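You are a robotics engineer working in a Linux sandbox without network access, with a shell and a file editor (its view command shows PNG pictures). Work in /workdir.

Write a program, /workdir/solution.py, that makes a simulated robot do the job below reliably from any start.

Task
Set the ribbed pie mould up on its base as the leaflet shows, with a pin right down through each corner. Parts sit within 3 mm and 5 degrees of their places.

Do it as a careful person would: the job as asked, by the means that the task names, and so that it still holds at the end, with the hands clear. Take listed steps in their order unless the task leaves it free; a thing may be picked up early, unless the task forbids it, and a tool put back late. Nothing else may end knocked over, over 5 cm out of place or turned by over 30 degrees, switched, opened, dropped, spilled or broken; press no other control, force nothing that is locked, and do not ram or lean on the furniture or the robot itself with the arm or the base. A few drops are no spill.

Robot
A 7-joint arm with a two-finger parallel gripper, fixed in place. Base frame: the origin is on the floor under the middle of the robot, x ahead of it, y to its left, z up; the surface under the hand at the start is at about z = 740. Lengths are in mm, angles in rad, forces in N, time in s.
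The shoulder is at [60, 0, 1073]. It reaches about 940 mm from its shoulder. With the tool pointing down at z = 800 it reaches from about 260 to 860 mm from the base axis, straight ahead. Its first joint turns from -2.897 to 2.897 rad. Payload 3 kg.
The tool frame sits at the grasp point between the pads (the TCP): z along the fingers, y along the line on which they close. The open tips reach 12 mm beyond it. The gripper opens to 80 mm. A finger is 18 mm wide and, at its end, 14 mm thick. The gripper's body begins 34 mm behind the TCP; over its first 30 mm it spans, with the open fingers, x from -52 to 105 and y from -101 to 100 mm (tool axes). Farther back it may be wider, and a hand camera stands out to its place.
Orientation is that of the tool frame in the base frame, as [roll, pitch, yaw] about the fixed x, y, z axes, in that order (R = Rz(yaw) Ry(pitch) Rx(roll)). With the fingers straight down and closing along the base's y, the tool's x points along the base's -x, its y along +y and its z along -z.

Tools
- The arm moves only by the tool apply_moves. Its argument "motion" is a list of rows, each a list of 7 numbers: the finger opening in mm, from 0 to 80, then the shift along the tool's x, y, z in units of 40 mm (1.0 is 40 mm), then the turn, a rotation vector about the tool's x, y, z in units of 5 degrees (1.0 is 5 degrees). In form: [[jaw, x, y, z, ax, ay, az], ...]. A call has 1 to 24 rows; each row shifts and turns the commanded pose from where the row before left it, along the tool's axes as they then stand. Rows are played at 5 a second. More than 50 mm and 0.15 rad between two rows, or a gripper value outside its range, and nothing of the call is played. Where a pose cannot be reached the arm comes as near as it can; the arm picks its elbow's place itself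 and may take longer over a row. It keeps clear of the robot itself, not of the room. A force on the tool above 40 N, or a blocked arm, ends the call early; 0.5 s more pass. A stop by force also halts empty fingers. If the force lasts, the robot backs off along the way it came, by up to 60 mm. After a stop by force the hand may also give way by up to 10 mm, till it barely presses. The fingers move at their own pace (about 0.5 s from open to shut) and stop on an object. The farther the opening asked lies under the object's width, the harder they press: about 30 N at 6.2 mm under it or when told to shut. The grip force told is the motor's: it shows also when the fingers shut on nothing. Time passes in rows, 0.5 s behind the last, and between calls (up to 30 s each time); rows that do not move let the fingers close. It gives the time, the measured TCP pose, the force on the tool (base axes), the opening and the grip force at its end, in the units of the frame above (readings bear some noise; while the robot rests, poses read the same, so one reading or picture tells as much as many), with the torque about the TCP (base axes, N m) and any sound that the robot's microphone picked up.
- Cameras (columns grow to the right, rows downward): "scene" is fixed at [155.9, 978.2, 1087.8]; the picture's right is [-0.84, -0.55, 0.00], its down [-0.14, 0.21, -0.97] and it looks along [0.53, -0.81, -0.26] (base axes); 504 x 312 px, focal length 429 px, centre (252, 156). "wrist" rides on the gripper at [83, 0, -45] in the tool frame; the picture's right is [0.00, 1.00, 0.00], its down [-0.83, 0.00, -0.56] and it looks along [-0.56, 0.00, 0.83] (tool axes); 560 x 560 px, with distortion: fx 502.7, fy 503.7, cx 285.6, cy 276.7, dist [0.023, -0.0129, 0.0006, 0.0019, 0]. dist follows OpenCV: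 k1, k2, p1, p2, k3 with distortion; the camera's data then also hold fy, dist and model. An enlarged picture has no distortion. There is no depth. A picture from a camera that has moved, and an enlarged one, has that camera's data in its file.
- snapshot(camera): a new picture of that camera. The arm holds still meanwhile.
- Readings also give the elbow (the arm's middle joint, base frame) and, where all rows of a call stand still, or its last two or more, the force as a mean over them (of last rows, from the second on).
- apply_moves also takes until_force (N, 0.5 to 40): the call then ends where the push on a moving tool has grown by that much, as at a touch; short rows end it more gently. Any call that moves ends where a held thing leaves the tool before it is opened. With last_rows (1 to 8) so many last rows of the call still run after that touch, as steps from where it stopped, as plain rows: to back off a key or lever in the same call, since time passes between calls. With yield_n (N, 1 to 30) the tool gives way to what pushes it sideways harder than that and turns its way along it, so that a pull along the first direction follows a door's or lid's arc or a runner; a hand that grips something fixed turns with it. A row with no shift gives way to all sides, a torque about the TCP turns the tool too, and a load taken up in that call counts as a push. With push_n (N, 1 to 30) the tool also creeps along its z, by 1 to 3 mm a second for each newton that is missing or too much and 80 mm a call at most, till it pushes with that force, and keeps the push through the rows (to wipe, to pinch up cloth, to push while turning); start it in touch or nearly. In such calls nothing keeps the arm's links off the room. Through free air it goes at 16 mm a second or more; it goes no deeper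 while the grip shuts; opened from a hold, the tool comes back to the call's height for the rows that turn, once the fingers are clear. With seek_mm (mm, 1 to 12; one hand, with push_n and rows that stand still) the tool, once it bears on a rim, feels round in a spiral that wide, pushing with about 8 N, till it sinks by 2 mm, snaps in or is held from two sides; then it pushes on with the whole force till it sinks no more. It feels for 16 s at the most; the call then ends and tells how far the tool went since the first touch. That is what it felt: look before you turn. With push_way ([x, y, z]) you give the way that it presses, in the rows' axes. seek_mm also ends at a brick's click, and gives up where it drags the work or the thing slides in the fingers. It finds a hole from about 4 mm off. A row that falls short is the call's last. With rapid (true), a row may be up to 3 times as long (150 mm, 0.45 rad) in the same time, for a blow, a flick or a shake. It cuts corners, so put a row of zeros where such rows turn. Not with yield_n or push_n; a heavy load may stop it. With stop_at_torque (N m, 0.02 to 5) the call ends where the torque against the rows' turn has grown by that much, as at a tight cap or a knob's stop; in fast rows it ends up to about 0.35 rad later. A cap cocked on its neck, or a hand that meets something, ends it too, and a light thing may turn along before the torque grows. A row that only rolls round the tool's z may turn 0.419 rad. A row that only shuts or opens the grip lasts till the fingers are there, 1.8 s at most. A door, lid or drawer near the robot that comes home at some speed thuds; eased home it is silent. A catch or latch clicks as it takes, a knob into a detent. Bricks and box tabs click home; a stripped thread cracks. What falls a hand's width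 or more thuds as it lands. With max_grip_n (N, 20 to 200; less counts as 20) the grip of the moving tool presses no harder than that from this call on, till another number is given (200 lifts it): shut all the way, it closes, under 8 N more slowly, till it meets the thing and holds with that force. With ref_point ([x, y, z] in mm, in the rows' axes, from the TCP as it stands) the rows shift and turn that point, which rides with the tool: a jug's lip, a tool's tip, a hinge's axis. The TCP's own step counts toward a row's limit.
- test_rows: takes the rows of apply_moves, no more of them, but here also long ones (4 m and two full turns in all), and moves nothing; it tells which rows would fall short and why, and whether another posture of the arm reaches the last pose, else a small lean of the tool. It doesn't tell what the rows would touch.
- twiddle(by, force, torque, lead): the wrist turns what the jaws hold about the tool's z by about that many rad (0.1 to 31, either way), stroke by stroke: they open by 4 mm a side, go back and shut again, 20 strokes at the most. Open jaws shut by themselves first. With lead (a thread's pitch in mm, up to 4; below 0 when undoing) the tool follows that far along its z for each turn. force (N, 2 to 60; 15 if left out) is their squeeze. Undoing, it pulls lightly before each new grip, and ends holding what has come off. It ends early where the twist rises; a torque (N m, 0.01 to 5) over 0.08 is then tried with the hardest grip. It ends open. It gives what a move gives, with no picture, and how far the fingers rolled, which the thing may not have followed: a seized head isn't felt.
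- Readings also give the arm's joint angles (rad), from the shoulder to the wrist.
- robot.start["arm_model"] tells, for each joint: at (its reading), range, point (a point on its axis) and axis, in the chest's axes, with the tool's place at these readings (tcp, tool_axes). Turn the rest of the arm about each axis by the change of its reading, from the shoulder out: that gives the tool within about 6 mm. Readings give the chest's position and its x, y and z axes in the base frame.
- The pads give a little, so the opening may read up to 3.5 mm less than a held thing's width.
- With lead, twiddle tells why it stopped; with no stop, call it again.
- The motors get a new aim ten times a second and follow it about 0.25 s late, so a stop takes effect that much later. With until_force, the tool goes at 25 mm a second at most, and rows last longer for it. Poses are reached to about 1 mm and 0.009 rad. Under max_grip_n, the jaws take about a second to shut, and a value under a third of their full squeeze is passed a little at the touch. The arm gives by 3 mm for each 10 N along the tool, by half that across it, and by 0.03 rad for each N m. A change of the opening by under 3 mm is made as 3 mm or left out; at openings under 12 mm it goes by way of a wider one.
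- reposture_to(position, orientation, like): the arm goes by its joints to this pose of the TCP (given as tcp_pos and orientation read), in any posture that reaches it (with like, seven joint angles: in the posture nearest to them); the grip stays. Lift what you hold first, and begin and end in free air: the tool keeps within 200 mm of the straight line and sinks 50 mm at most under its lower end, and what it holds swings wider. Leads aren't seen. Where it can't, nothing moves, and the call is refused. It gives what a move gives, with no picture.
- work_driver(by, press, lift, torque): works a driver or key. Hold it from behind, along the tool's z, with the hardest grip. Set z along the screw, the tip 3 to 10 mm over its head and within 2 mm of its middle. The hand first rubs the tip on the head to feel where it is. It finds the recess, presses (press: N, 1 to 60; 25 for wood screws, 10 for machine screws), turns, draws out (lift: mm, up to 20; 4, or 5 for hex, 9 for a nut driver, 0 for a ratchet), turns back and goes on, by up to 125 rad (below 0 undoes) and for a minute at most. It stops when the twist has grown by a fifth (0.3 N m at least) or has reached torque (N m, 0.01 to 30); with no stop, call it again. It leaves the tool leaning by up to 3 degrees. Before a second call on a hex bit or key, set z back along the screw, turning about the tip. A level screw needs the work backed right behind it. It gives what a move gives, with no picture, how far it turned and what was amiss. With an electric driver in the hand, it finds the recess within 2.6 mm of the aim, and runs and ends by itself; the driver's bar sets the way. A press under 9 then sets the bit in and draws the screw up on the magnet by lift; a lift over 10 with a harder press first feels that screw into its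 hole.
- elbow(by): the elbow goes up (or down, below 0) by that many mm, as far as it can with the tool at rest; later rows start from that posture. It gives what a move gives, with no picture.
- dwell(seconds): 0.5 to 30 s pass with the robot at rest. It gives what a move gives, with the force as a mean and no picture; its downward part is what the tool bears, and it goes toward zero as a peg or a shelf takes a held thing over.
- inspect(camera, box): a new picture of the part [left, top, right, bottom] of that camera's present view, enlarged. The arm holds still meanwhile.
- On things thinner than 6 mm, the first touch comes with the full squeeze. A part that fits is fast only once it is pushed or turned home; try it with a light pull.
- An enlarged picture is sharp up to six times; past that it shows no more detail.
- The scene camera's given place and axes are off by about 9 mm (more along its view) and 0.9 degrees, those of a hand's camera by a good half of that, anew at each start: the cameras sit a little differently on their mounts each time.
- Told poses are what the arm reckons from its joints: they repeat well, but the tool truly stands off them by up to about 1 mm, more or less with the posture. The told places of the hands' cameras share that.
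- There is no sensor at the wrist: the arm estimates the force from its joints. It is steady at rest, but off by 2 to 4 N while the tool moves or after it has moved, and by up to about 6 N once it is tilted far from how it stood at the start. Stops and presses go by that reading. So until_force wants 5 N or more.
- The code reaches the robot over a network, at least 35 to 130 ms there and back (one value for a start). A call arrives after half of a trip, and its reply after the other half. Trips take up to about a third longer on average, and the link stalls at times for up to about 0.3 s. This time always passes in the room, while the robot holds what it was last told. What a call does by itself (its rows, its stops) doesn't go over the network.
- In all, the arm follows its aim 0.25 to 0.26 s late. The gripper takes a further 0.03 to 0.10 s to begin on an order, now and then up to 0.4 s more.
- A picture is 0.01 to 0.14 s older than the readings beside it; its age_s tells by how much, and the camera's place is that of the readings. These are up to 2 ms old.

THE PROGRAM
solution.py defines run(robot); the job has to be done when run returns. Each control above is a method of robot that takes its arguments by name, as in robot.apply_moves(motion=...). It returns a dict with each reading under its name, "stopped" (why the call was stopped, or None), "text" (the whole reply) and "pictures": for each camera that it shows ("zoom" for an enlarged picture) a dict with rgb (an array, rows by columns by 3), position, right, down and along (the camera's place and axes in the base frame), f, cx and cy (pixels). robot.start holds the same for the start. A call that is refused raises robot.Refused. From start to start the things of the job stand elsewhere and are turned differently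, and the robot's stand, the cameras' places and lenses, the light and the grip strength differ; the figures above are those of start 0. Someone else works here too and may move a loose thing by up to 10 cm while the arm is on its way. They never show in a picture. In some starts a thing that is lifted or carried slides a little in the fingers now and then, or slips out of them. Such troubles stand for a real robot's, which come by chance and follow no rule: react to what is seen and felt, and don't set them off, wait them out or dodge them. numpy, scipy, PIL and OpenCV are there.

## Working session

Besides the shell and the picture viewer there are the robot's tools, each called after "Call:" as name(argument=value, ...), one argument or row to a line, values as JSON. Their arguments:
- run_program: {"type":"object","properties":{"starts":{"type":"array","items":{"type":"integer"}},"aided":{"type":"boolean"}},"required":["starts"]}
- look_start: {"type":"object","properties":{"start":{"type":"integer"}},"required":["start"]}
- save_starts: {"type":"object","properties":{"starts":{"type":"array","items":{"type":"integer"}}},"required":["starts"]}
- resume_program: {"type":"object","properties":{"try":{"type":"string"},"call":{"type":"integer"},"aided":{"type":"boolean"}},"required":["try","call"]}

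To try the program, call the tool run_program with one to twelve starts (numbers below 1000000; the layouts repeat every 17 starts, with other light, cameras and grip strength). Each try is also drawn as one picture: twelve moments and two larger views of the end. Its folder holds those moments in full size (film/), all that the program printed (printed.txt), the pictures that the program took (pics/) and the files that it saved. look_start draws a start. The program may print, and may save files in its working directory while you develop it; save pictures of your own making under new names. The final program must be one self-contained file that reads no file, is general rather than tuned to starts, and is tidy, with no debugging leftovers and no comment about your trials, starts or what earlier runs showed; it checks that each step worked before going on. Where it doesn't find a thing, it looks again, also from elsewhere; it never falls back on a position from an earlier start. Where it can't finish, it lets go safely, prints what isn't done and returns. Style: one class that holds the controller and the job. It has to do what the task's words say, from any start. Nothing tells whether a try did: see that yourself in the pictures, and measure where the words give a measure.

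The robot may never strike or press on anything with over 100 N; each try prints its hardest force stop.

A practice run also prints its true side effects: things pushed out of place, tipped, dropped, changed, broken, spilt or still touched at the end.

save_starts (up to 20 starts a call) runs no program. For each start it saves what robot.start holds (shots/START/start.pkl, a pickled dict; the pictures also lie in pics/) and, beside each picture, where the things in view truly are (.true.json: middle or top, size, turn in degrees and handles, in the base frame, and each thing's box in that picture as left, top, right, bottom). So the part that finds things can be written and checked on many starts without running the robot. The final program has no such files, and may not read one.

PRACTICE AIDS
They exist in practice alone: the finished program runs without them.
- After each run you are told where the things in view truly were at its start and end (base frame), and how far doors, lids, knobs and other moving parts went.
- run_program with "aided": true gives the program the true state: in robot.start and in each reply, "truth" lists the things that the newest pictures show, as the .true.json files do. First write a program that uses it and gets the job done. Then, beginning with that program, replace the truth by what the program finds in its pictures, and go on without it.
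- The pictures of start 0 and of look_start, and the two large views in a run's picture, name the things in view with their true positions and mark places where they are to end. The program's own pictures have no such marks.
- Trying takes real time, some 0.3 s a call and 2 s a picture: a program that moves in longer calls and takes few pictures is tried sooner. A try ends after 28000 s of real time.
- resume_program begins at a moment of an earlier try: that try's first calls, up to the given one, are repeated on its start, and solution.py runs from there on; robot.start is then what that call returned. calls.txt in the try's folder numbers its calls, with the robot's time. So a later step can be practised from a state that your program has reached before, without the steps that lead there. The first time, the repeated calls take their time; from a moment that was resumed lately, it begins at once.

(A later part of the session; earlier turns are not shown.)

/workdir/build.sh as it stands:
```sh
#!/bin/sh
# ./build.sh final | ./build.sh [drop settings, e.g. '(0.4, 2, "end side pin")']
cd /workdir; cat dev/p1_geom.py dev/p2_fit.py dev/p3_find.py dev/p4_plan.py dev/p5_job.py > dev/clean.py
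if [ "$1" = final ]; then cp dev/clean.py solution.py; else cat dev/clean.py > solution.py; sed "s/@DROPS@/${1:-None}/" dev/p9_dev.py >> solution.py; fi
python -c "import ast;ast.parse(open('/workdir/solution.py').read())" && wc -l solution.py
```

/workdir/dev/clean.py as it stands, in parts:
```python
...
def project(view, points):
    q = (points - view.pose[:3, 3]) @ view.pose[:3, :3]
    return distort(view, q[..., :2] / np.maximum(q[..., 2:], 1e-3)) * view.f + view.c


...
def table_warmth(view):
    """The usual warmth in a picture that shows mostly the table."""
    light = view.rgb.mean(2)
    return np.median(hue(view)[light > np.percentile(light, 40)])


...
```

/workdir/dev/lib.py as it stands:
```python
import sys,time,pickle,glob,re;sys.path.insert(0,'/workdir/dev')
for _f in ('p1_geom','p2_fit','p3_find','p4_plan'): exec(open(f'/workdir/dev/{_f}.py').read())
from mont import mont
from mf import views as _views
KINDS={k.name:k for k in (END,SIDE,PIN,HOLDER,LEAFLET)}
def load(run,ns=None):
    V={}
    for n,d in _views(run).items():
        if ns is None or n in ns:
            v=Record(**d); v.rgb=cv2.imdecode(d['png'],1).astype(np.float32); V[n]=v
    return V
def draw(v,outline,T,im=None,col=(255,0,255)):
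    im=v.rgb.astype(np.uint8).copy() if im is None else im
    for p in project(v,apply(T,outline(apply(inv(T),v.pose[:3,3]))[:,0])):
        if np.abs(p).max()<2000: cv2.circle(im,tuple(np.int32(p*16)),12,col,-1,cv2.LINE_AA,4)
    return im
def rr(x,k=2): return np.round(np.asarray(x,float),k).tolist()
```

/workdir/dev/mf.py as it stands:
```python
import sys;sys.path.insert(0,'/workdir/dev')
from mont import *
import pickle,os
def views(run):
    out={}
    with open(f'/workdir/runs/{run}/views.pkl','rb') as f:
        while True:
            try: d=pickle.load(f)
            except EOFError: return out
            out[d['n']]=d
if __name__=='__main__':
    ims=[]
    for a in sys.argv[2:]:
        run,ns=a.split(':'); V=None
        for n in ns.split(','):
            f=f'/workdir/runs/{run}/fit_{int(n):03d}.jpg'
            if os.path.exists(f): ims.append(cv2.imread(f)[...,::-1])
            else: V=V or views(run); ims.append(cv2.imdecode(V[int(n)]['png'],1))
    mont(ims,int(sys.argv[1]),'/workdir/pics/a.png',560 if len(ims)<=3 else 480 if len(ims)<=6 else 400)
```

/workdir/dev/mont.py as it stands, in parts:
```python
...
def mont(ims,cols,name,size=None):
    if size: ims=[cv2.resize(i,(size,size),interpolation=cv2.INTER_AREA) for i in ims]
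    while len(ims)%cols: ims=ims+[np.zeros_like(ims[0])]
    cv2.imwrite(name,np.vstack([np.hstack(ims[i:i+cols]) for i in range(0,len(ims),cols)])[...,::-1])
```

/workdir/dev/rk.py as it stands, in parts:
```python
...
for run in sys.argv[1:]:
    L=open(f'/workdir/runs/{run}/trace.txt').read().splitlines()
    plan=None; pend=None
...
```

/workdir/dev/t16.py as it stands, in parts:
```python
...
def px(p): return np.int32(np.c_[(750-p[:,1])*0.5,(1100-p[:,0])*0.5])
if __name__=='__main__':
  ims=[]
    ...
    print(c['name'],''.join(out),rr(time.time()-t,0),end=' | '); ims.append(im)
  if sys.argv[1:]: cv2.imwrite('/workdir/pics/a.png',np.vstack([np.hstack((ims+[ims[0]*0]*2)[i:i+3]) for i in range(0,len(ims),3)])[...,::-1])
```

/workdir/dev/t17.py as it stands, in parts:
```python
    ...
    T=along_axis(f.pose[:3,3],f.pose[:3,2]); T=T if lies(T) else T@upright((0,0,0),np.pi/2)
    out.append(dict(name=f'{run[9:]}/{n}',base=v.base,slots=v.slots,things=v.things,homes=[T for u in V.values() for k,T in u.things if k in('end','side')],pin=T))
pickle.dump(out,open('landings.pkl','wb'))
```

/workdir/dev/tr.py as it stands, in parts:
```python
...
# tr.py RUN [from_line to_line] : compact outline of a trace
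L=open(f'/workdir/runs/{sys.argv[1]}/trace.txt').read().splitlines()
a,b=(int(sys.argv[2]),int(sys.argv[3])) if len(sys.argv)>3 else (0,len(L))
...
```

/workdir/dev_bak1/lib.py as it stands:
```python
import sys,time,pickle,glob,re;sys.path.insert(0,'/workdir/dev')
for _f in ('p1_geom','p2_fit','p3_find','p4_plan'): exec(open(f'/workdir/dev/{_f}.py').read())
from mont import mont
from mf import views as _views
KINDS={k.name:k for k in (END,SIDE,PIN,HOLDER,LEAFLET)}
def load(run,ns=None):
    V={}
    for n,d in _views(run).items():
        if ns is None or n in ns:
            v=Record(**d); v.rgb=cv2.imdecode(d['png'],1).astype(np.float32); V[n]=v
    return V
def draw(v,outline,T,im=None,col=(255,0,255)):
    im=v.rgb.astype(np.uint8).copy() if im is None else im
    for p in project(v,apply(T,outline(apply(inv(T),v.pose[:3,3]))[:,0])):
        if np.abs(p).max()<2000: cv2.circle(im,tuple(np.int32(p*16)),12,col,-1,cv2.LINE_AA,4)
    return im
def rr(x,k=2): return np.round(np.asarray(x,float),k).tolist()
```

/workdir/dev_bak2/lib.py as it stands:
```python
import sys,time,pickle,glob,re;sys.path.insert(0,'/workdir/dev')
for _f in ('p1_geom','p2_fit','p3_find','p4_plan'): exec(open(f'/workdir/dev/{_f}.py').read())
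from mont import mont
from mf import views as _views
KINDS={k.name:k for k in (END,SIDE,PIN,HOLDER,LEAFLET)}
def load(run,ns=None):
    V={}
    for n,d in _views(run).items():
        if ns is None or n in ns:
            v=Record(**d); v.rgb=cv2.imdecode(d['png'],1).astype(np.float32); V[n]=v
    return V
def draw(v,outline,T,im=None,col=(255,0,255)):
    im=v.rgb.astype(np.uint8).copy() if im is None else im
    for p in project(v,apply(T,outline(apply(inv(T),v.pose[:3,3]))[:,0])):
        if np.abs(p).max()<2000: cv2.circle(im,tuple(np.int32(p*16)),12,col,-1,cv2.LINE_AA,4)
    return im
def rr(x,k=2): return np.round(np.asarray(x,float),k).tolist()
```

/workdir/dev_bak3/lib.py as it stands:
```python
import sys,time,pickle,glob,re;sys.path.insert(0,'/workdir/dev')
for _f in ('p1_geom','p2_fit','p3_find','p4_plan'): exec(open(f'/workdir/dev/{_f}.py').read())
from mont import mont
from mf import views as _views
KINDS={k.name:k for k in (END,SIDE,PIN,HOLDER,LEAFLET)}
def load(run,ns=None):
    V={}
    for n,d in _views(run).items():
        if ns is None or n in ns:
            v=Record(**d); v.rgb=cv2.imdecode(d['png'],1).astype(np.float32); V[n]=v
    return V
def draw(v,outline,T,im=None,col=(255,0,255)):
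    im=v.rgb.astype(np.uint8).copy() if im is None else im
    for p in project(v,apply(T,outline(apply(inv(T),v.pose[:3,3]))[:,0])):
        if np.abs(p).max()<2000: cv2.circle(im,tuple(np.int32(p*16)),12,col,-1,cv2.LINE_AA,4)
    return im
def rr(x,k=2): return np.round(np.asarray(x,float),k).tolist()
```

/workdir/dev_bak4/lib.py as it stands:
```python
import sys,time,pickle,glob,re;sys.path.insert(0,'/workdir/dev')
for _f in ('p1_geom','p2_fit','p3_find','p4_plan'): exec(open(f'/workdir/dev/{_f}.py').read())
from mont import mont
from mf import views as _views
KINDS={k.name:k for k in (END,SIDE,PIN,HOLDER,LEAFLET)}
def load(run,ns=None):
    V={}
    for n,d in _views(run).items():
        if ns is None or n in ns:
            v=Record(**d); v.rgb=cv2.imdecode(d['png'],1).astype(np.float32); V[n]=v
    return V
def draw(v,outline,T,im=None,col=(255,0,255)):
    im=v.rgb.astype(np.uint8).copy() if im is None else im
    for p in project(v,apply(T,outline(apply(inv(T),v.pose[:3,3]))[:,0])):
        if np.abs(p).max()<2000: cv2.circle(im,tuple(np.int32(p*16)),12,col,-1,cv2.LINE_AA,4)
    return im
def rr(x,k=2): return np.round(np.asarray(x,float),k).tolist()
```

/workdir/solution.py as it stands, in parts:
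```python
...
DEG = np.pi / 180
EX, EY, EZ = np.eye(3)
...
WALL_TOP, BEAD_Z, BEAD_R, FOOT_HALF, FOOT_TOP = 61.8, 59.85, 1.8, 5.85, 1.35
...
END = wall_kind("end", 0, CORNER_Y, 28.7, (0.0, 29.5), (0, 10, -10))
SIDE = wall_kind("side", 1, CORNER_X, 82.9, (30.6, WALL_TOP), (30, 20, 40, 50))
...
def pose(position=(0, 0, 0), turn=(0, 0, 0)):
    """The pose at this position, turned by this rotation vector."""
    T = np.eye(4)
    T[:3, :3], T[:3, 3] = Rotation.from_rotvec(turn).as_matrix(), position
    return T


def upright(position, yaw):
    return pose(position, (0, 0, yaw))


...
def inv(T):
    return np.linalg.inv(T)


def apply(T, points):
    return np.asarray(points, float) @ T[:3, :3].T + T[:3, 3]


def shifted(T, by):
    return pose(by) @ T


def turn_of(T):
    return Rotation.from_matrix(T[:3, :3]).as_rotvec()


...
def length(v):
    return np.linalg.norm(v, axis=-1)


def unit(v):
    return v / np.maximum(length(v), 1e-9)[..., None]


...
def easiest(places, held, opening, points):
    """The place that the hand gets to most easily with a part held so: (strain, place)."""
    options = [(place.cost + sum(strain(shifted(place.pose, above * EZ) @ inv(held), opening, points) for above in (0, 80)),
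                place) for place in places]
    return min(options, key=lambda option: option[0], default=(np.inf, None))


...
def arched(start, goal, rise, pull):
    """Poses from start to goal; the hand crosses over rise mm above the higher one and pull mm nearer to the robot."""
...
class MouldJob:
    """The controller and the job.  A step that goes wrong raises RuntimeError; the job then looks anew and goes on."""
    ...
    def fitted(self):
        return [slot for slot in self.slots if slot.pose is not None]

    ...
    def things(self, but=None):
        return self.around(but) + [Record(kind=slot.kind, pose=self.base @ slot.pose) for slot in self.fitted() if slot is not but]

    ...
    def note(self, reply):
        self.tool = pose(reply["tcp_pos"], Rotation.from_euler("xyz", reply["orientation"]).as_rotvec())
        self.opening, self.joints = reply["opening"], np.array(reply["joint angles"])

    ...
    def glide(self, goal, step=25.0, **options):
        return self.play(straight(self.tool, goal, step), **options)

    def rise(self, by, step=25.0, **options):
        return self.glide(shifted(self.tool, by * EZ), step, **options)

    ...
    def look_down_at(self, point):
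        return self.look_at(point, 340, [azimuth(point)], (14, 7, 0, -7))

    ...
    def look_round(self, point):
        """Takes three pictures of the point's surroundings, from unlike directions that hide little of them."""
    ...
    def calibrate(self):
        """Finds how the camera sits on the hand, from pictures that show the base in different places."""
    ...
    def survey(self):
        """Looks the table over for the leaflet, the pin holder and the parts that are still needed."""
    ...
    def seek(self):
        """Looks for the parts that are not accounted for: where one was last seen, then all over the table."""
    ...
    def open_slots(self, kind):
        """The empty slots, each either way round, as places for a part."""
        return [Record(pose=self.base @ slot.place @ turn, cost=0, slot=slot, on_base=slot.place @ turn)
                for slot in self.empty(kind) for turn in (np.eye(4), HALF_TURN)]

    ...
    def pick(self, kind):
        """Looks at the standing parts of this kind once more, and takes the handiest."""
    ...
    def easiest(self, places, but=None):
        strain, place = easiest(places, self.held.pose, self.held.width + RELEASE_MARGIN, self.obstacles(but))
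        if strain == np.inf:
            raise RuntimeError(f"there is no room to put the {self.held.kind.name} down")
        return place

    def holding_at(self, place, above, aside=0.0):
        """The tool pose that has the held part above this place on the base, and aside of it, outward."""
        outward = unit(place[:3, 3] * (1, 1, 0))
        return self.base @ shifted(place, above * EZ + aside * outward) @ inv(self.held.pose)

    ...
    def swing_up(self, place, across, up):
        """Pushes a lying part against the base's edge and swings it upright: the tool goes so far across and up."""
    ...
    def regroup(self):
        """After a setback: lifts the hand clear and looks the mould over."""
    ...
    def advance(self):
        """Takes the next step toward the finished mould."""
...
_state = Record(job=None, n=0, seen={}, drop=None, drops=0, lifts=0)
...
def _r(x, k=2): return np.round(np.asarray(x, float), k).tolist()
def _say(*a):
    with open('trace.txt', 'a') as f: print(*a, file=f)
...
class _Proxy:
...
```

```bash
cd /workdir && ls dev; cat dev/x5*.py; cat dev/slips.py | head -30; sed -n 236,252p runs/031_start5/trace.txt | cut -c1-190
```

```text
cal0.npy
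cal0.py
clean.py
collect.py
data.py
dims.py
dims2.py
explore_base.py
fing.py
landings.pkl
lib.py
meas.py
mf.py
mont.py
mounts.pkl
names.py
p1_geom.py
p2_fit.py
p3_find.py
p4_plan.py
p5_job.py
p9_dev.py
rk.py
slips.py
sub.py
t1.py
t10.py
t11.py
t12.py
t13.py
t14.py
t15.py
t16.py
t17.py
t2.py
t3.py
t4.py
t5.py
t6.py
t7.py
t8.py
t9.py
tr.py
vis0.py
x1.py
x2.py
x3.py
x4.py
x5.py

def run(robot):
    J = MouldJob(_Proxy(robot)); rng = np.random.default_rng(int(robot.start['tcp_pos'][0] * 10))
    try:
        for _ in range(20):
            try:
                if not J.empty(SIDE): break
                J.advance()
            except RuntimeError: J.regroup()
        known = []
        for k in range(4):
            try:
                J.pick(PIN)
            except RuntimeError as e: print(e); J.regroup(); continue
            slots = J.open_slots(PIN); s = J.empty(PIN)[rng.integers(4)]
            place = J.easiest([p for p in slots if p.slot is s])
            poses = arched(J.tool, J.holding_at(place.on_base, WALL_TOP + 40), 0, 0); poses = poses + poses[-1:] * 3
            i = rng.integers(0, len(poses) - 1)
            steps = [inv(a) @ b for a, b in zip([J.tool] + poses, poses)]
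            rows = [[0.0 if j < i else 16.0] + np.r_[st[:3, 3] / 40, turn_of(st) / (5 * DEG)].tolist() for j, st in enumerate(steps)]
            J.held = None; J.jaw = 16.0
            for a in range(0, len(rows), 24): J.note(robot.apply_moves(motion=rows[a:a + 24]))
            J.rise(60); robot.dwell(seconds=2)
            T = robot.snapshot(camera='scene')['truth']; J.look_down_at(J.base[:3, 3]); T = T + _state.truth
            J.look_down_at(J.holder.pose[:3, 3]); T = T + _state.truth
            home = [apply(J.holder.pose, (x, 0, 50)) for x in HOLDER_HOLES]
            new = [x for x in T if 'ring pin' in x['name'] and all(length(np.array(x['centre']) - c) > 4 for c in known + home)]
            if not new: print('drop', i, len(poses), 'not seen / in holder'); continue
            x = new[0]; c = np.array(x['centre']); known.append(c)
            n0 = _state.n + 1
            for turn in (-50, 10, 70): J.look_at(c, 290, [azimuth(c) + turn * DEG], (14, 7, 0, -7))
            print('drop', i, len(poses), 'base', _r(apply(inv(J.base), c), 0), 'holder', _r(apply(inv(J.holder.pose), c), 0), 'tilt', x['tilt'], 'v', n0)
            _say('LANDED', n0, x)
    except Exception as e: _say(traceback.format_exc()); print('EXC', repr(e))
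import re,os,numpy as np
lifts={'end':0,'side':0,'pin':0}
for run in sorted(os.listdir('runs')):
    f=f'runs/{run}/trace.txt'
    if run<'011' or not os.path.exists(f): continue
    L=open(f).read().splitlines(); base=None; seen=-9
    for i,l in enumerate(L):
        m=re.search(r'base \[(.*?)\] (\S+)',l)
        if l.startswith('  mount') and m: base=np.array(eval(m[1])),float(m[2])*np.pi/180
        if 'slipped' in l and l.startswith('!') and i>seen+3:
            seen=i
            if any('DEV DROP' in x for x in L[i-6:i]): continue
            prev=[x for x in L[:i] if x.startswith('  #')]
            k=max(j for j,x in enumerate(prev) if 'jaws<take' in x or j==0)
            t=lambda x: float(re.search(r' t(\S+)',x)[1])
            land=[x for x in L[i:i+45] if 'TRUTH' in x and l.split('the ')[1].split()[0] in x][:1]
            s=''
            if land:
                c=np.array(eval(re.search(r'\[.*\]',land[0])[0])); d=c-base[0]; a=base[1]
                s=f'on base xy {d[0]*np.cos(a)+d[1]*np.sin(a):.0f},{-d[0]*np.sin(a)+d[1]*np.cos(a):.0f} z {c[2]} yaw {(float(land[0].split()[-2])-a*57.3)%180:.0f} tilt {land[0].split()[-1]}'
            print(run,l.split('the ')[1].split()[0],'call',prev[-1].split()[2],'from %.1f to %.1f s'%(t(prev[-2])-t(prev[k]),t(prev[-1])-t(prev[k])),s)
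  #114 t184.2 glide<rise rows 2 [467.7, 197.8, 835.6] F [0.1, -0.4, -2.0] op 74.2 q [0.6, 0.2, -0.2, 2.6, 0.1, 0.4, 1.2]  
  #115 t185.8 jaws<stand_up rows 3 [467.7, 197.4, 835.0] F [0.0, -0.1, -1.6] op 0.0 q [0.6, 0.2, -0.2, 2.6, 0.1, 0.4, 1.2]  
  #116 t189.0 travel<reach rows 13 [439.0, 158.1, 811.4] F [-0.1, 0.3, 0.9] op 0.0 q [0.4, 0.2, 0.0, 2.7, -0.0, 0.3, -0.3]  
  #117 t191.7 glide<touch_down rows 6 [439.7, 158.1, 759.5] F [0.4, 0.7, 2.0] op 0.0 q [0.4, 0.4, 0.0, 2.6, -0.1, 0.1, -0.3]  
  #118 t194.3 glide<touch_down rows 16 [439.5, 157.8, 752.5] F [0.1, 0.7, 1.7] op 0.0 q [0.4, 0.4, 0.0, 2.6, -0.1, 0.1, -0.3] STOP stopped in row 10: the force on the tool changed by as much
  #119 t195.1 glide<rise rows 1 [439.7, 158.1, 753.4] F [0.1, 0.6, 0.7] op 0.0 q [0.4, 0.4, 0.0, 2.6, -0.1, 0.1, -0.3]  
> swing_up   
  #120 t199.9 glide<swing_up rows 24 [464.6, 182.8, 752.8] F [0.3, -0.9, -0.1] op 0.0 q [0.4, 0.4, 0.0, 2.5, -0.1, 0.2, -0.3] STOP stopped in row 21: the force on the tool changed by as much
  #121 t204.1 swing_up<stand_up rows 18 [467.7, 185.5, 775.7] F [-2.0, -3.8, -1.2] op 0.0 q [0.4, 0.4, 0.0, 2.5, -0.0, 0.2, -0.3]  
  #122 t208.7 swing_up<stand_up rows 20 [505.5, 221.3, 808.5] F [-1.2, -1.1, 0.1] op 0.0 q [0.4, 0.4, 0.0, 2.4, -0.0, 0.4, -0.3]  
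  #123 t209.9 glide<stand_up rows 3 [499.4, 216.7, 808.2] F [1.5, 0.4, 1.1] op 0.0 q [0.4, 0.3, 0.0, 2.4, -0.0, 0.4, -0.3]  
  #124 t211.3 glide<rise rows 3 [499.0, 216.7, 868.6] F [0.8, -0.4, -0.7] op 0.0 q [0.4, 0.2, 0.1, 2.4, -0.0, 0.5, -0.3]  
  loose [('pin', [717.0, 8.0, 822.0]), ('pin', [738.0, 48.0, 822.0]), ('pin', [759.0, 88.0, 822.0]), ('pin', [780.0, 127.0, 822.0]), ('side', [559.0, 590.0, 770.0]), ('side', [646.0, 600.0, 
> pick end
> plan_grip  
  grip ([512.0, 228.0, 789.0], [0.0, 0.0, 50.0], 'lean', [-0.0, -0.0, 0.0], 'reach', 83.64, 'op', 23.6) cpu 0.1
  #125 t213.6 travel<look_from rows 8 [469.6, 209.3, 1026.2] F [1.8, 0.5, 0.5] op 79.9 q [0.4, -0.1, 0.1, 2.2, 0.0, 1.2, 0.0]  
```

```bash
cd /workdir && cat > dev/x6.py <<'EOF'

def run(robot):
    J = MouldJob.__new__(MouldJob); J.robot = robot; J.note(robot.start); J.jaw = 0.0; J.held = None
    place = Record(out=-unit(np.array([0.72, 0.69, 0])), run=28)
    def truth(tag):
        r = robot.inspect(camera='scene', box=[290, 150, 390, 250])
        print(tag, _r(J.tool[:3, 3], 1), r['ft_force'], [(x['centre'], x['yaw'], x['tilt']) for x in r['truth'] if x['name'] == 'mould end' and x['centre'][0] < 560])
    play = J.play
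    def split(poses, **k):
        if len(poses) != 20: r = play(poses, **k); truth('whole'); return r
        for i in range(0, 20, 3): play(poses[i:i + 3], **k); truth(i)
    J.play = split
    J.swing_up(place, WALL_TOP - FOOT_HALF - 1, 56)
    J.glide(shifted(J.tool, 8 * place.out), 4)
    J.rise(60)
EOF
cat dev/x6.py >> solution.py
```

```text
(no output)
```

Call:
resume_program(
  try="031_start5",
  call=119,
  aided=true,
)

```text
start 5: the program crashed; ended at 200 s after 2 calls; force stops 0; side effects: pm end1 is still touched; picture: runs/032_start5/film.png
truly, at the start (base frame, mm): mould base middle [542.0, 292.0, 744.0], turned 134.0 degrees; mould end middle [502.0, 79.0, 771.0], turned -98.0 degrees; mould side middle [557.0, 590.0, 771.0], turned -105.0 degrees; mould end middle [647.0, 69.0, 771.0], turned -86.0 degrees; mould side middle [645.0, 601.0, 771.0], turned -84.0 degrees; brass ring pin middle [779.0, 129.0, 790.0], turned -117.0 degrees; brass ring pin middle [759.0, 89.0, 790.0], turned -117.0 degrees; brass ring pin middle [738.0, 49.0, 790.0], turned -117.0 degrees; brass ring pin middle [718.0, 9.0, 790.0], turned -117.0 degrees; pin holder middle [747.0, 69.0, 758.0], turned -117.0 degrees
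truly, at the end (base frame, mm): mould base middle [542.0, 292.0, 744.0], turned 134.0 degrees; mould end middle [604.0, 226.0, 774.0], turned -136.0 degrees; mould side middle [557.0, 590.0, 771.0], turned -105.0 degrees; mould end middle [495.0, 209.0, 746.0], turned -46.0 degrees; mould side middle [645.0, 601.0, 771.0], turned -84.0 degrees; brass ring pin middle [759.0, 89.0, 790.0], turned -117.0 degrees; brass ring pin middle [738.0, 49.0, 790.0], turned -117.0 degrees; brass ring pin middle [718.0, 9.0, 790.0], turned -117.0 degrees; pin holder middle [747.0, 69.0, 758.0], turned -117.0 degrees
Traceback (most recent call last):
  File "solution.py", line 2071, in run
    J.swing_up(place, WALL_TOP - FOOT_HALF - 1, 56)
    ~~~~~~~~~~^^^^^^^^^^^^^^^^^^^^^^^^^^^^^^^^^^^^^
  File "solution.py", line 2011, in wrapped
    try: r = orig(self, *a, **k)
             ~~~~^^^^^^^^^^^^^^^
  File "solution.py", line 1698, in swing_up
    if not self.glide(shifted(self.tool, -(place.run + 20) * place.out), 2, until_force=8):
           ~~~~~~~~~~^^^^^^^^^^^^^^^^^^^^^^^^^^^^^^^^^^^^^^^^^^^^^^^^^^^^^^^^^^^^^^^^^^^^^
  File "solution.py", line 1067, in glide
    return self.play(straight(self.tool, goal, step), **options)
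           ~~~~~~~~~^^^^^^^^^^^^^^^^^^^^^^^^^^^^^^^^^^^^^^^^^^^^
  File "solution.py", line 2068, in split
    if len(poses) != 20: r = play(poses, **k); truth('whole'); return r
                                               ~~~~~^^^^^^^^^
  File "solution.py", line 2065, in truth
    print(tag, _r(J.tool[:3, 3], 1), r['ft_force'], [(x['centre'], x['yaw'], x['tilt']) for x in r['truth'] if x['name'] == 'mould end' and x['centre'][0] < 560])
                                     ~^^^^^^^^^^^^
KeyError: 'ft_force'
```

```bash
cd /workdir && sed -i "s/ r\['ft_force'\],//; s/r = robot.inspect(camera='scene', box=\[290, 150, 390, 250\])/r = robot.snapshot(camera='wrist'); r['truth'] += robot.snapshot(camera='scene')['truth']/; s/< 560\])/< 560][:1])/" dev/x6.py && ./build.sh && cat dev/x6.py >> solution.py
```

```text
2058 solution.py
```

Call:
resume_program(
  try="031_start5",
  call=119,
  aided=true,
)

```text
start 5: the program ran to its end; ended at 217 s after 33 calls; force stops 0; side effects: none; picture: runs/033_start5/film.png
truly, at the start (base frame, mm): mould base middle [542.0, 292.0, 744.0], turned 134.0 degrees; mould end middle [502.0, 79.0, 771.0], turned -98.0 degrees; mould side middle [557.0, 590.0, 771.0], turned -105.0 degrees; mould end middle [647.0, 69.0, 771.0], turned -86.0 degrees; mould side middle [645.0, 601.0, 771.0], turned -84.0 degrees; brass ring pin middle [779.0, 129.0, 790.0], turned -117.0 degrees; brass ring pin middle [759.0, 89.0, 790.0], turned -117.0 degrees; brass ring pin middle [738.0, 49.0, 790.0], turned -117.0 degrees; brass ring pin middle [718.0, 9.0, 790.0], turned -117.0 degrees; pin holder middle [747.0, 69.0, 758.0], turned -117.0 degrees
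truly, at the end (base frame, mm): mould base middle [542.0, 292.0, 744.0], turned 134.0 degrees; mould end middle [604.0, 226.0, 774.0], turned -136.0 degrees; mould side middle [557.0, 590.0, 771.0], turned -105.0 degrees; mould end middle [512.0, 226.0, 771.0], turned -46.0 degrees; mould side middle [645.0, 601.0, 771.0], turned -84.0 degrees; brass ring pin middle [759.0, 89.0, 790.0], turned -117.0 degrees; brass ring pin middle [738.0, 49.0, 790.0], turned -117.0 degrees; pin holder middle [747.0, 69.0, 758.0], turned -117.0 degrees
whole [464.5, 182.6, 752.8] [([494.0, 210.0, 746.0], -46.0, 91)]
whole [467.3, 185.0, 775.2] [([496.0, 211.0, 758.0], -46.0, 69)]
0 [471.7, 189.6, 784.8] [([498.0, 213.0, 764.0], -47.0, 51)]
3 [474.7, 192.4, 790.6] [([499.0, 214.0, 766.0], -46.0, 43)]
6 [480.3, 197.9, 798.5] [([501.0, 216.0, 769.0], -46.0, 33)]
9 [486.0, 202.7, 801.7] [([504.0, 218.0, 771.0], -46.0, 24)]
12 [492.5, 210.4, 807.1] [([507.0, 222.0, 771.0], -46.0, 14)]
15 [499.7, 216.0, 808.0] [([512.0, 227.0, 771.0], -46.0, 2)]
18 [503.9, 220.3, 809.6] [([512.0, 227.0, 771.0], -46.0, 1)]
whole [498.6, 214.9, 808.9] [([512.0, 226.0, 771.0], -46.0, 0)]
whole [498.1, 215.1, 869.3] [([512.0, 226.0, 771.0], -46.0, 0)]
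```

```bash
cd /workdir && cat > dev/x7.py <<'EOF'

def run(robot):
    global DROPS
    J = MouldJob(_Proxy(robot)); rng = np.random.default_rng(int(robot.start['tcp_pos'][0] * 10))
    try:
        J.calibrate(); J.survey()
        ends = int(rng.choice([0, 1, 1, 2, 2])); known = []; out = []
        for _ in range(12):
            try:
                if len(J.fitted()) >= ends: break
                J.advance()
            except RuntimeError: J.regroup()
        for kind in [END] * (2 - ends) + [SIDE, SIDE]:
            for attempt in range(3):
                try:
                    DROPS = None; J.pick(kind)
                except RuntimeError as e: J.regroup(); J.seek(); continue
                place = J.easiest(J.open_slots(kind))
                poses = arched(J.tool, J.holding_at(place.on_base, 80, 14 * (kind is SIDE)), 0, 0); poses = poses + poses[-1:] * 3
                i = rng.integers(0, len(poses) - 1)
                steps = [inv(a) @ b for a, b in zip([J.tool] + poses, poses)]
                rows = [[0.0 if j < i else 12.0] + np.r_[st[:3, 3] / 40, turn_of(st) / (5 * DEG)].tolist() for j, st in enumerate(steps)]
                J.held = None; J.jaw = 12.0; start = J.tool[:3, 3].copy()
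                for a in range(0, len(rows), 24): J.note(robot.apply_moves(motion=rows[a:a + 24]))
                J.rise(60); robot.dwell(seconds=2)
                T = robot.snapshot(camera='scene')['truth']; J.look_down_at(np.r_[poses[i][:2, 3], 740]); T = T + _state.truth
                others = known + [apply(t.pose, (0, 0, 31)) for t in J.things() if t.kind is kind]
                new = [x for x in T if kind.name in x['name'] and all(length(np.array(x['centre']) - c) > 6 for c in others)]
                if not new: out.append('?'); break
                x = new[0]; c = np.array(x['centre'])
                if x['tilt'] < 2:
                    J.loose.append(Record(kind=kind, pose=upright(c - 31 * EZ, x['yaw'] * DEG))); out.append('up'); continue
                n0 = _state.n; known.append(c)
                J.look_round(c)
                J.fallen.append(Record(kind=kind, pose=upright(c, x['yaw'] * DEG) @ pose(turn=(np.pi / 2 * (x['tilt'] > 45), 0, 0)) @ pose((0, 0, -31))))
                out.append((kind.name, _r(apply(inv(J.base), c), 0), x['tilt'])); _say('LANDED', n0, x)
                break
        print(ends, str(out).replace('.0', '').replace("'", ''))
    except Exception as e: _say(traceback.format_exc()); print('EXC', repr(e), out)
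EOF
./build.sh && cat dev/x7.py >> solution.py
```

```text
2058 solution.py
```

Call:
run_program(
  starts=[17,18,19,21,23,30,31,34,35,36,38,40],
  aided=true,
)

```text
start 17: the program ran to its end; ended at 341 s after 220 calls; force stops 0; side effects: none; picture: runs/034_start17/film.png
truly, at the start (base frame, mm): mould base middle [560.0, 241.0, 744.0], turned -21.0 degrees; mould end middle [440.0, 73.0, 771.0], turned -92.0 degrees; mould side middle [533.0, 512.0, 771.0], turned -56.0 degrees; mould end middle [580.0, 19.0, 771.0], turned -94.0 degrees; mould side middle [705.0, 503.0, 771.0], turned -89.0 degrees; brass ring pin middle [675.0, 61.0, 790.0], turned -77.0 degrees; brass ring pin middle [686.0, 18.0, 790.0], turned -77.0 degrees; brass ring pin middle [695.0, -26.0, 790.0], turned -77.0 degrees; brass ring pin middle [706.0, -70.0, 790.0], turned -77.0 degrees
truly, at the end (base frame, mm): mould base middle [560.0, 241.0, 744.0], turned -21.0 degrees; mould end middle [442.0, 286.0, 751.0], turned 69.0 degrees; mould side middle [578.0, 289.0, 779.0], turned -21.0 degrees; mould end middle [580.0, 19.0, 771.0], turned -94.0 degrees; mould side middle [705.0, 503.0, 771.0], turned -89.0 degrees; brass ring pin middle [675.0, 61.0, 790.0], turned -77.0 degrees; brass ring pin middle [686.0, 18.0, 790.0], turned -77.0 degrees; brass ring pin middle [695.0, -26.0, 790.0], turned -77.0 degrees; brass ring pin middle [706.0, -70.0, 790.0], turned -77.0 degrees; leaflet middle [884.0, 286.0, 873.0], turned -99.0 degrees; pin holder middle [690.0, -6.0, 758.0], turned -77.0 degrees
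0 [up, up, up, (end, [127, 1, 12], 107), up, up, up, up, up]

start 18: the program ran to its end; ended at 217 s after 148 calls; force stops 0; side effects: none; picture: runs/034_start18/film.png
truly, at the start (base frame, mm): mould base middle [619.0, 313.0, 744.0], turned -155.0 degrees; mould end middle [695.0, 57.0, 771.0], turned -92.0 degrees; mould side middle [533.0, 570.0, 771.0], turned -88.0 degrees; mould end middle [556.0, 115.0, 771.0], turned -51.0 degrees; mould side middle [677.0, 538.0, 771.0], turned -85.0 degrees; brass ring pin middle [810.0, 168.0, 790.0], turned -77.0 degrees; brass ring pin middle [821.0, 124.0, 790.0], turned -77.0 degrees; brass ring pin middle [830.0, 80.0, 790.0], turned -77.0 degrees; brass ring pin middle [841.0, 36.0, 790.0], turned -77.0 degrees
truly, at the end (base frame, mm): mould base middle [619.0, 313.0, 744.0], turned -155.0 degrees; mould end middle [538.0, 275.0, 774.0], turned -65.0 degrees; mould side middle [541.0, 504.0, 746.0], turned -106.0 degrees; mould end middle [726.0, 371.0, 754.0], turned -58.0 degrees; mould side middle [680.0, 321.0, 762.0], turned -137.0 degrees; brass ring pin middle [810.0, 168.0, 790.0], turned -77.0 degrees; brass ring pin middle [821.0, 124.0, 790.0], turned -77.0 degrees; brass ring pin middle [830.0, 80.0, 790.0], turned -77.0 degrees; brass ring pin middle [841.0, 36.0, 790.0], turned -77.0 degrees; pin holder middle [825.0, 101.0, 758.0], turned -77.0 degrees; leaflet middle [1056.0, 293.0, 873.0], turned -89.0 degrees
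2 [(side, [11, 206, 7], 90), (side, [59, -18, 23], 94)]

start 19: the program ran to its end; ended at 295 s after 193 calls; force stops 0; side effects: none; picture: runs/034_start19/film.png
truly, at the start (base frame, mm): mould base middle [620.0, 324.0, 744.0], turned 177.0 degrees; mould end middle [536.0, 180.0, 771.0], turned -123.0 degrees; mould side middle [455.0, 500.0, 771.0], turned -54.0 degrees; mould end middle [555.0, 60.0, 771.0], turned -64.0 degrees; mould side middle [683.0, 592.0, 771.0], turned -113.0 degrees; brass ring pin middle [676.0, 153.0, 790.0], turned -78.0 degrees; brass ring pin middle [686.0, 109.0, 790.0], turned -78.0 degrees; brass ring pin middle [695.0, 65.0, 790.0], turned -78.0 degrees; brass ring pin middle [706.0, 22.0, 790.0], turned -78.0 degrees
truly, at the end (base frame, mm): mould base middle [620.0, 324.0, 744.0], turned 177.0 degrees; mould end middle [696.0, 271.0, 779.0], turned -97.0 degrees; mould side middle [636.0, 337.0, 765.0], turned 179.0 degrees; mould end middle [575.0, 77.0, 746.0], turned -49.0 degrees; mould side middle [704.0, 591.0, 746.0], turned -108.0 degrees; brass ring pin middle [677.0, 153.0, 790.0], turned -78.0 degrees; brass ring pin middle [686.0, 109.0, 790.0], turned -78.0 degrees; brass ring pin middle [696.0, 66.0, 790.0], turned -78.0 degrees; brass ring pin middle [706.0, 22.0, 790.0], turned -78.0 degrees; leaflet middle [943.0, 361.0, 873.0], turned -102.0 degrees
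0 [(end, [31, 250, 6], 91), up, up, up, up, (side, [-14, -13, 25], 58), (side, [-67, -271, 6], 90)]

start 21: the program ran to its end; ended at 322 s after 202 calls; force stops 0; side effects: none; picture: runs/034_start21/film.png
truly, at the start (base frame, mm): mould base middle [584.0, 276.0, 744.0], turned 6.0 degrees; mould end middle [522.0, 141.0, 771.0], turned -127.0 degrees; mould side middle [548.0, 518.0, 771.0], turned -58.0 degrees; mould end middle [589.0, 58.0, 771.0], turned -89.0 degrees; mould side middle [708.0, 552.0, 771.0], turned -64.0 degrees; brass ring pin middle [669.0, 99.0, 790.0], turned -70.0 degrees; brass ring pin middle [686.0, 57.0, 790.0], turned -70.0 degrees; brass ring pin middle [700.0, 15.0, 790.0], turned -70.0 degrees; brass ring pin middle [716.0, -27.0, 790.0], turned -70.0 degrees; pin holder middle [692.0, 35.0, 758.0], turned -70.0 degrees
truly, at the end (base frame, mm): mould base middle [584.0, 276.0, 744.0], turned 6.0 degrees; mould end middle [495.0, 266.0, 774.0], turned -84.0 degrees; mould side middle [551.0, 405.0, 751.0], turned -115.0 degrees; mould end middle [554.0, 43.0, 746.0], turned -66.0 degrees; mould side middle [622.0, 292.0, 752.0], turned -92.0 degrees; brass ring pin middle [669.0, 99.0, 790.0], turned -70.0 degrees; brass ring pin middle [686.0, 57.0, 790.0], turned -70.0 degrees; brass ring pin middle [700.0, 15.0, 790.0], turned -70.0 degrees; leaflet middle [936.0, 200.0, 873.0], turned -106.0 degrees
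1 [up, (end, [-57, -229, 7], 91), (side, [18, 107, 37], 4), up, up, (side, [-19, 132, 12], 92)]

start 23: the program ran to its end; ended at 405 s after 240 calls; force stops 0; side effects: none; picture: runs/034_start23/film.png
truly, at the start (base frame, mm): mould base middle [593.0, 174.0, 744.0], turned 88.0 degrees; mould end middle [730.0, -53.0, 771.0], turned -83.0 degrees; mould side middle [610.0, 406.0, 771.0], turned -72.0 degrees; mould end middle [672.0, -43.0, 771.0], turned -83.0 degrees; mould side middle [785.0, 356.0, 771.0], turned -129.0 degrees; brass ring pin middle [853.0, 110.0, 790.0], turned -114.0 degrees; brass ring pin middle [835.0, 68.0, 790.0], turned -114.0 degrees; brass ring pin middle [817.0, 27.0, 790.0], turned -114.0 degrees; brass ring pin middle [799.0, -14.0, 790.0], turned -114.0 degrees
truly, at the end (base frame, mm): mould base middle [593.0, 174.0, 744.0], turned 88.0 degrees; mould end middle [610.0, 244.0, 779.0], turned -67.0 degrees; mould side middle [643.0, 171.0, 779.0], turned -91.0 degrees; mould end middle [589.0, 84.0, 774.0], turned -1.0 degrees; mould side middle [785.0, 356.0, 771.0], turned -129.0 degrees; brass ring pin middle [853.0, 110.0, 790.0], turned -114.0 degrees; brass ring pin middle [835.0, 68.0, 790.0], turned -114.0 degrees; brass ring pin middle [817.0, 27.0, 790.0], turned -114.0 degrees; brass ring pin middle [799.0, -14.0, 790.0], turned -114.0 degrees; pin holder middle [825.0, 47.0, 758.0], turned -114.0 degrees
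1 [up, up, up, up, up, up, up, up]

start 30: the program ran to its end; ended at 1014 s after 540 calls; force stops 0; side effects: none; picture: runs/034_start30/film.png
truly, at the start (base frame, mm): mould base middle [682.0, 258.0, 744.0], turned 149.0 degrees; mould end middle [481.0, 23.0, 771.0], turned -61.0 degrees; mould side middle [558.0, 534.0, 771.0], turned -89.0 degrees; mould end middle [582.0, 48.0, 771.0], turned -63.0 degrees; mould side middle [757.0, 496.0, 771.0], turned -58.0 degrees; brass ring pin middle [760.0, 95.0, 790.0], turned -123.0 degrees; brass ring pin middle [735.0, 57.0, 790.0], turned -123.0 degrees; brass ring pin middle [710.0, 20.0, 790.0], turned -123.0 degrees; brass ring pin middle [686.0, -18.0, 790.0], turned -123.0 degrees
truly, at the end (base frame, mm): mould base middle [683.0, 258.0, 744.0], turned 149.0 degrees; mould end middle [636.0, 164.0, 746.0], turned 146.0 degrees; mould side middle [723.0, 362.0, 746.0], turned -32.0 degrees; mould end middle [605.0, 304.0, 774.0], turned 59.0 degrees; mould side middle [740.0, 482.0, 746.0], turned -61.0 degrees; brass ring pin middle [760.0, 95.0, 790.0], turned -123.0 degrees; brass ring pin middle [735.0, 57.0, 790.0], turned -123.0 degrees; brass ring pin middle [710.0, 20.0, 790.0], turned -123.0 degrees; brass ring pin middle [686.0, -18.0, 790.0], turned -123.0 degrees; leaflet middle [1016.0, 195.0, 873.0], turned -90.0 degrees
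2 [up, up, (side, [18, -110, 7], 90)]

start 31: the program ran to its end; ended at 382 s after 249 calls; force stops 0; side effects: none; picture: runs/034_start31/film.png
truly, at the start (base frame, mm): mould base middle [535.0, 156.0, 744.0], turned -66.0 degrees; mould end middle [563.0, -85.0, 771.0], turned -78.0 degrees; mould side middle [535.0, 413.0, 771.0], turned -69.0 degrees; mould end middle [695.0, 46.0, 771.0], turned -93.0 degrees; mould side middle [714.0, 396.0, 771.0], turned -62.0 degrees; brass ring pin middle [815.0, 43.0, 790.0], turned -85.0 degrees; brass ring pin middle [820.0, -2.0, 790.0], turned -85.0 degrees; brass ring pin middle [824.0, -47.0, 790.0], turned -85.0 degrees; brass ring pin middle [829.0, -91.0, 790.0], turned -85.0 degrees
truly, at the end (base frame, mm): mould base middle [535.0, 156.0, 744.0], turned -66.0 degrees; mould end middle [571.0, 73.0, 774.0], turned 24.0 degrees; mould side middle [533.0, 221.0, 760.0], turned -30.0 degrees; mould end middle [544.0, 167.0, 754.0], turned -18.0 degrees; mould side middle [541.0, 176.0, 770.0], turned -157.0 degrees; brass ring pin middle [815.0, 43.0, 790.0], turned -85.0 degrees; brass ring pin middle [820.0, -2.0, 790.0], turned -85.0 degrees; brass ring pin middle [824.0, -47.0, 790.0], turned -85.0 degrees; brass ring pin middle [829.0, -91.0, 790.0], turned -85.0 degrees; pin holder middle [821.0, -25.0, 758.0], turned -85.0 degrees; leaflet middle [997.0, 228.0, 873.0], turned -86.0 degrees
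1 [up, up, up, up, (side, [70, -15, 21], 83), up, up, (side, [61, -24, 21], 82)]

start 34: the program ran to its end; ended at 274 s after 178 calls; force stops 0; side effects: none; picture: runs/034_start34/film.png
truly, at the start (base frame, mm): mould base middle [560.0, 241.0, 744.0], turned -21.0 degrees; mould end middle [440.0, 73.0, 771.0], turned -92.0 degrees; mould side middle [533.0, 512.0, 771.0], turned -56.0 degrees; mould end middle [580.0, 19.0, 771.0], turned -94.0 degrees; mould side middle [705.0, 503.0, 771.0], turned -89.0 degrees; brass ring pin middle [675.0, 61.0, 790.0], turned -77.0 degrees; brass ring pin middle [686.0, 18.0, 790.0], turned -77.0 degrees; brass ring pin middle [695.0, -26.0, 790.0], turned -77.0 degrees; brass ring pin middle [706.0, -70.0, 790.0], turned -77.0 degrees
truly, at the end (base frame, mm): mould base middle [560.0, 241.0, 744.0], turned -21.0 degrees; mould end middle [476.0, 274.0, 774.0], turned -111.0 degrees; mould side middle [600.0, 335.0, 751.0], turned -53.0 degrees; mould end middle [644.0, 210.0, 774.0], turned 69.0 degrees; mould side middle [705.0, 503.0, 771.0], turned -89.0 degrees; brass ring pin middle [675.0, 61.0, 790.0], turned -77.0 degrees; brass ring pin middle [686.0, 18.0, 790.0], turned -77.0 degrees; brass ring pin middle [695.0, -26.0, 790.0], turned -77.0 degrees; brass ring pin middle [706.0, -70.0, 790.0], turned -77.0 degrees; leaflet middle [884.0, 286.0, 873.0], turned -99.0 degrees; pin holder middle [690.0, -6.0, 758.0], turned -77.0 degrees
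2 [up, up, up, (side, [-3, -101, 12], 94)]

start 35: the program ran to its end; ended at 292 s after 194 calls; force stops 0; side effects: none; picture: runs/034_start35/film.png
truly, at the start (base frame, mm): mould base middle [619.0, 313.0, 744.0], turned -155.0 degrees; mould end middle [695.0, 57.0, 771.0], turned -92.0 degrees; mould side middle [533.0, 570.0, 771.0], turned -88.0 degrees; mould end middle [556.0, 115.0, 771.0], turned -51.0 degrees; mould side middle [677.0, 538.0, 771.0], turned -85.0 degrees; brass ring pin middle [810.0, 168.0, 790.0], turned -77.0 degrees; brass ring pin middle [821.0, 124.0, 790.0], turned -77.0 degrees; brass ring pin middle [830.0, 80.0, 790.0], turned -77.0 degrees; brass ring pin middle [841.0, 36.0, 790.0], turned -77.0 degrees
truly, at the end (base frame, mm): mould base middle [619.0, 313.0, 744.0], turned -155.0 degrees; mould end middle [537.0, 276.0, 774.0], turned -65.0 degrees; mould side middle [638.0, 324.0, 784.0], turned -139.0 degrees; mould end middle [721.0, 362.0, 759.0], turned 116.0 degrees; mould side middle [597.0, 358.0, 779.0], turned -155.0 degrees; brass ring pin middle [810.0, 168.0, 790.0], turned -77.0 degrees; brass ring pin middle [821.0, 124.0, 790.0], turned -77.0 degrees; brass ring pin middle [830.0, 80.0, 790.0], turned -77.0 degrees; brass ring pin middle [841.0, 36.0, 790.0], turned -77.0 degrees; pin holder middle [825.0, 101.0, 758.0], turned -77.0 degrees
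1 [up, up, up, (side, [23, 2, 45], 4), up, up, up]

start 36: the program ran to its end; ended at 337 s after 207 calls; force stops 0; side effects: none; picture: runs/034_start36/film.png
truly, at the start (base frame, mm): mould base middle [620.0, 324.0, 744.0], turned 177.0 degrees; mould end middle [536.0, 180.0, 771.0], turned -123.0 degrees; mould side middle [455.0, 500.0, 771.0], turned -54.0 degrees; mould end middle [555.0, 60.0, 771.0], turned -64.0 degrees; mould side middle [683.0, 592.0, 771.0], turned -113.0 degrees; brass ring pin middle [676.0, 153.0, 790.0], turned -78.0 degrees; brass ring pin middle [686.0, 109.0, 790.0], turned -78.0 degrees; brass ring pin middle [695.0, 65.0, 790.0], turned -78.0 degrees; brass ring pin middle [706.0, 22.0, 790.0], turned -78.0 degrees; pin holder middle [690.0, 86.0, 758.0], turned -78.0 degrees
truly, at the end (base frame, mm): mould base middle [620.0, 324.0, 744.0], turned 177.0 degrees; mould end middle [676.0, 321.0, 750.0], turned -95.0 degrees; mould side middle [630.0, 426.0, 750.0], turned 167.0 degrees; mould end middle [725.0, 237.0, 748.0], turned 40.0 degrees; mould side middle [632.0, 562.0, 746.0], turned -92.0 degrees; brass ring pin middle [680.0, 155.0, 790.0], turned -106.0 degrees; brass ring pin middle [689.0, 111.0, 790.0], turned -79.0 degrees; brass ring pin middle [696.0, 66.0, 790.0], turned -79.0 degrees; brass ring pin middle [706.0, 22.0, 790.0], turned -79.0 degrees; leaflet middle [943.0, 361.0, 873.0], turned -102.0 degrees; pin holder middle [692.0, 87.0, 758.0], turned -79.0 degrees
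0 [up, up, (end, [-56, 1, 11], 90), (end, [-110, 82, 9], 102), up, up, (side, [-4, -103, 11], 95), (side, [2, -237, 7], 90)]

start 38: the program ran to its end; ended at 326 s after 195 calls; force stops 0; side effects: none; picture: runs/034_start38/film.png
truly, at the start (base frame, mm): mould base middle [584.0, 276.0, 744.0], turned 6.0 degrees; mould end middle [522.0, 141.0, 771.0], turned -127.0 degrees; mould side middle [548.0, 518.0, 771.0], turned -58.0 degrees; mould end middle [589.0, 58.0, 771.0], turned -89.0 degrees; mould side middle [708.0, 552.0, 771.0], turned -64.0 degrees; brass ring pin middle [669.0, 99.0, 790.0], turned -70.0 degrees; brass ring pin middle [686.0, 57.0, 790.0], turned -70.0 degrees; brass ring pin middle [700.0, 15.0, 790.0], turned -70.0 degrees; brass ring pin middle [716.0, -27.0, 790.0], turned -70.0 degrees; pin holder middle [692.0, 35.0, 758.0], turned -70.0 degrees
truly, at the end (base frame, mm): mould base middle [584.0, 275.0, 744.0], turned 6.0 degrees; mould end middle [495.0, 265.0, 774.0], turned -84.0 degrees; mould side middle [592.0, 373.0, 776.0], turned -126.0 degrees; mould end middle [674.0, 285.0, 774.0], turned 98.0 degrees; mould side middle [720.0, 515.0, 746.0], turned -64.0 degrees; brass ring pin middle [669.0, 99.0, 790.0], turned -70.0 degrees; brass ring pin middle [686.0, 57.0, 790.0], turned -70.0 degrees; brass ring pin middle [700.0, 15.0, 790.0], turned -70.0 degrees; brass ring pin middle [716.0, -27.0, 790.0], turned -70.0 degrees; leaflet middle [936.0, 200.0, 873.0], turned -106.0 degrees
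2 [up, up, (side, [18, 96, 36], 5), (side, [160, 223, 6], 90)]

start 40: the program ran to its end; ended at 279 s after 161 calls; force stops 0; side effects: none; picture: runs/034_start40/film.png
truly, at the start (base frame, mm): mould base middle [593.0, 174.0, 744.0], turned 88.0 degrees; mould end middle [730.0, -53.0, 771.0], turned -83.0 degrees; mould side middle [610.0, 406.0, 771.0], turned -72.0 degrees; mould end middle [672.0, -43.0, 771.0], turned -83.0 degrees; mould side middle [785.0, 356.0, 771.0], turned -129.0 degrees; brass ring pin middle [853.0, 110.0, 790.0], turned -114.0 degrees; brass ring pin middle [835.0, 68.0, 790.0], turned -114.0 degrees; brass ring pin middle [817.0, 27.0, 790.0], turned -114.0 degrees; brass ring pin middle [799.0, -14.0, 790.0], turned -114.0 degrees
truly, at the end (base frame, mm): mould base middle [593.0, 174.0, 744.0], turned 88.0 degrees; mould end middle [595.0, 264.0, 774.0], turned 180.0 degrees; mould side middle [692.0, 284.0, 746.0], turned -70.0 degrees; mould end middle [590.0, 83.0, 774.0], turned -2.0 degrees; mould side middle [641.0, 172.0, 779.0], turned -92.0 degrees; brass ring pin middle [853.0, 110.0, 790.0], turned -114.0 degrees; brass ring pin middle [835.0, 68.0, 790.0], turned -114.0 degrees; brass ring pin middle [817.0, 27.0, 790.0], turned -114.0 degrees; brass ring pin middle [799.0, -14.0, 790.0], turned -114.0 degrees; pin holder middle [825.0, 47.0, 758.0], turned -114.0 degrees
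2 [(side, [113, -96, 7], 90), up, up]
```

```bash
cd /workdir && ls runs | tail -3 && cat > dev/w1.py <<'EOF'
from lib import *
import os
def wcases(prefix='034'):
    for run in sorted(os.listdir('/workdir/runs')):
        if not run.startswith(prefix): continue
        L=[l for l in open(f'/workdir/runs/{run}/trace.txt') if l.startswith('LANDED')]
        if not L: continue
        ns=[int(l.split()[1]) for l in L]; V=load(run,[2]+[n+k for n in ns for k in range(4)]); w=table_warmth(V[2])
        for v in V.values(): v.warmth=w; v.load=[]
        for l,n in zip(L,ns): yield f'{run[9:]}/{n}',eval(l.split(' ',2)[2]),[V[n+k] for k in range(4)]
if __name__=='__main__':
    C=list(wcases()); pickle.dump(C,open('wcases.pkl','wb')); ims=[]
    for name,x,vs in C:
        v=vs[0]; p=project(v,np.array(x['centre'],float)).clip(170,390).astype(int); im=v.rgb[p[1]-170:p[1]+170,p[0]-170:p[0]+170].astype(np.uint8).copy()
        cv2.putText(im,f"{name} {x['tilt']}",(4,22),0,0.75,(255,0,255),2); ims.append(im)
    mont(ims,6,'/workdir/pics/a.png',260); print(len(C),x)
EOF
cd dev && python w1.py
```

```text
034_start36
034_start38
034_start40
21 {'name': 'mould side', 'centre': [692.0, 284.0, 746.0], 'size': [193.0, 13.0, 62.0], 'yaw': -70.0, 'tilt': 90, 'foot_top_z': [740.0, 753.0]}
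```

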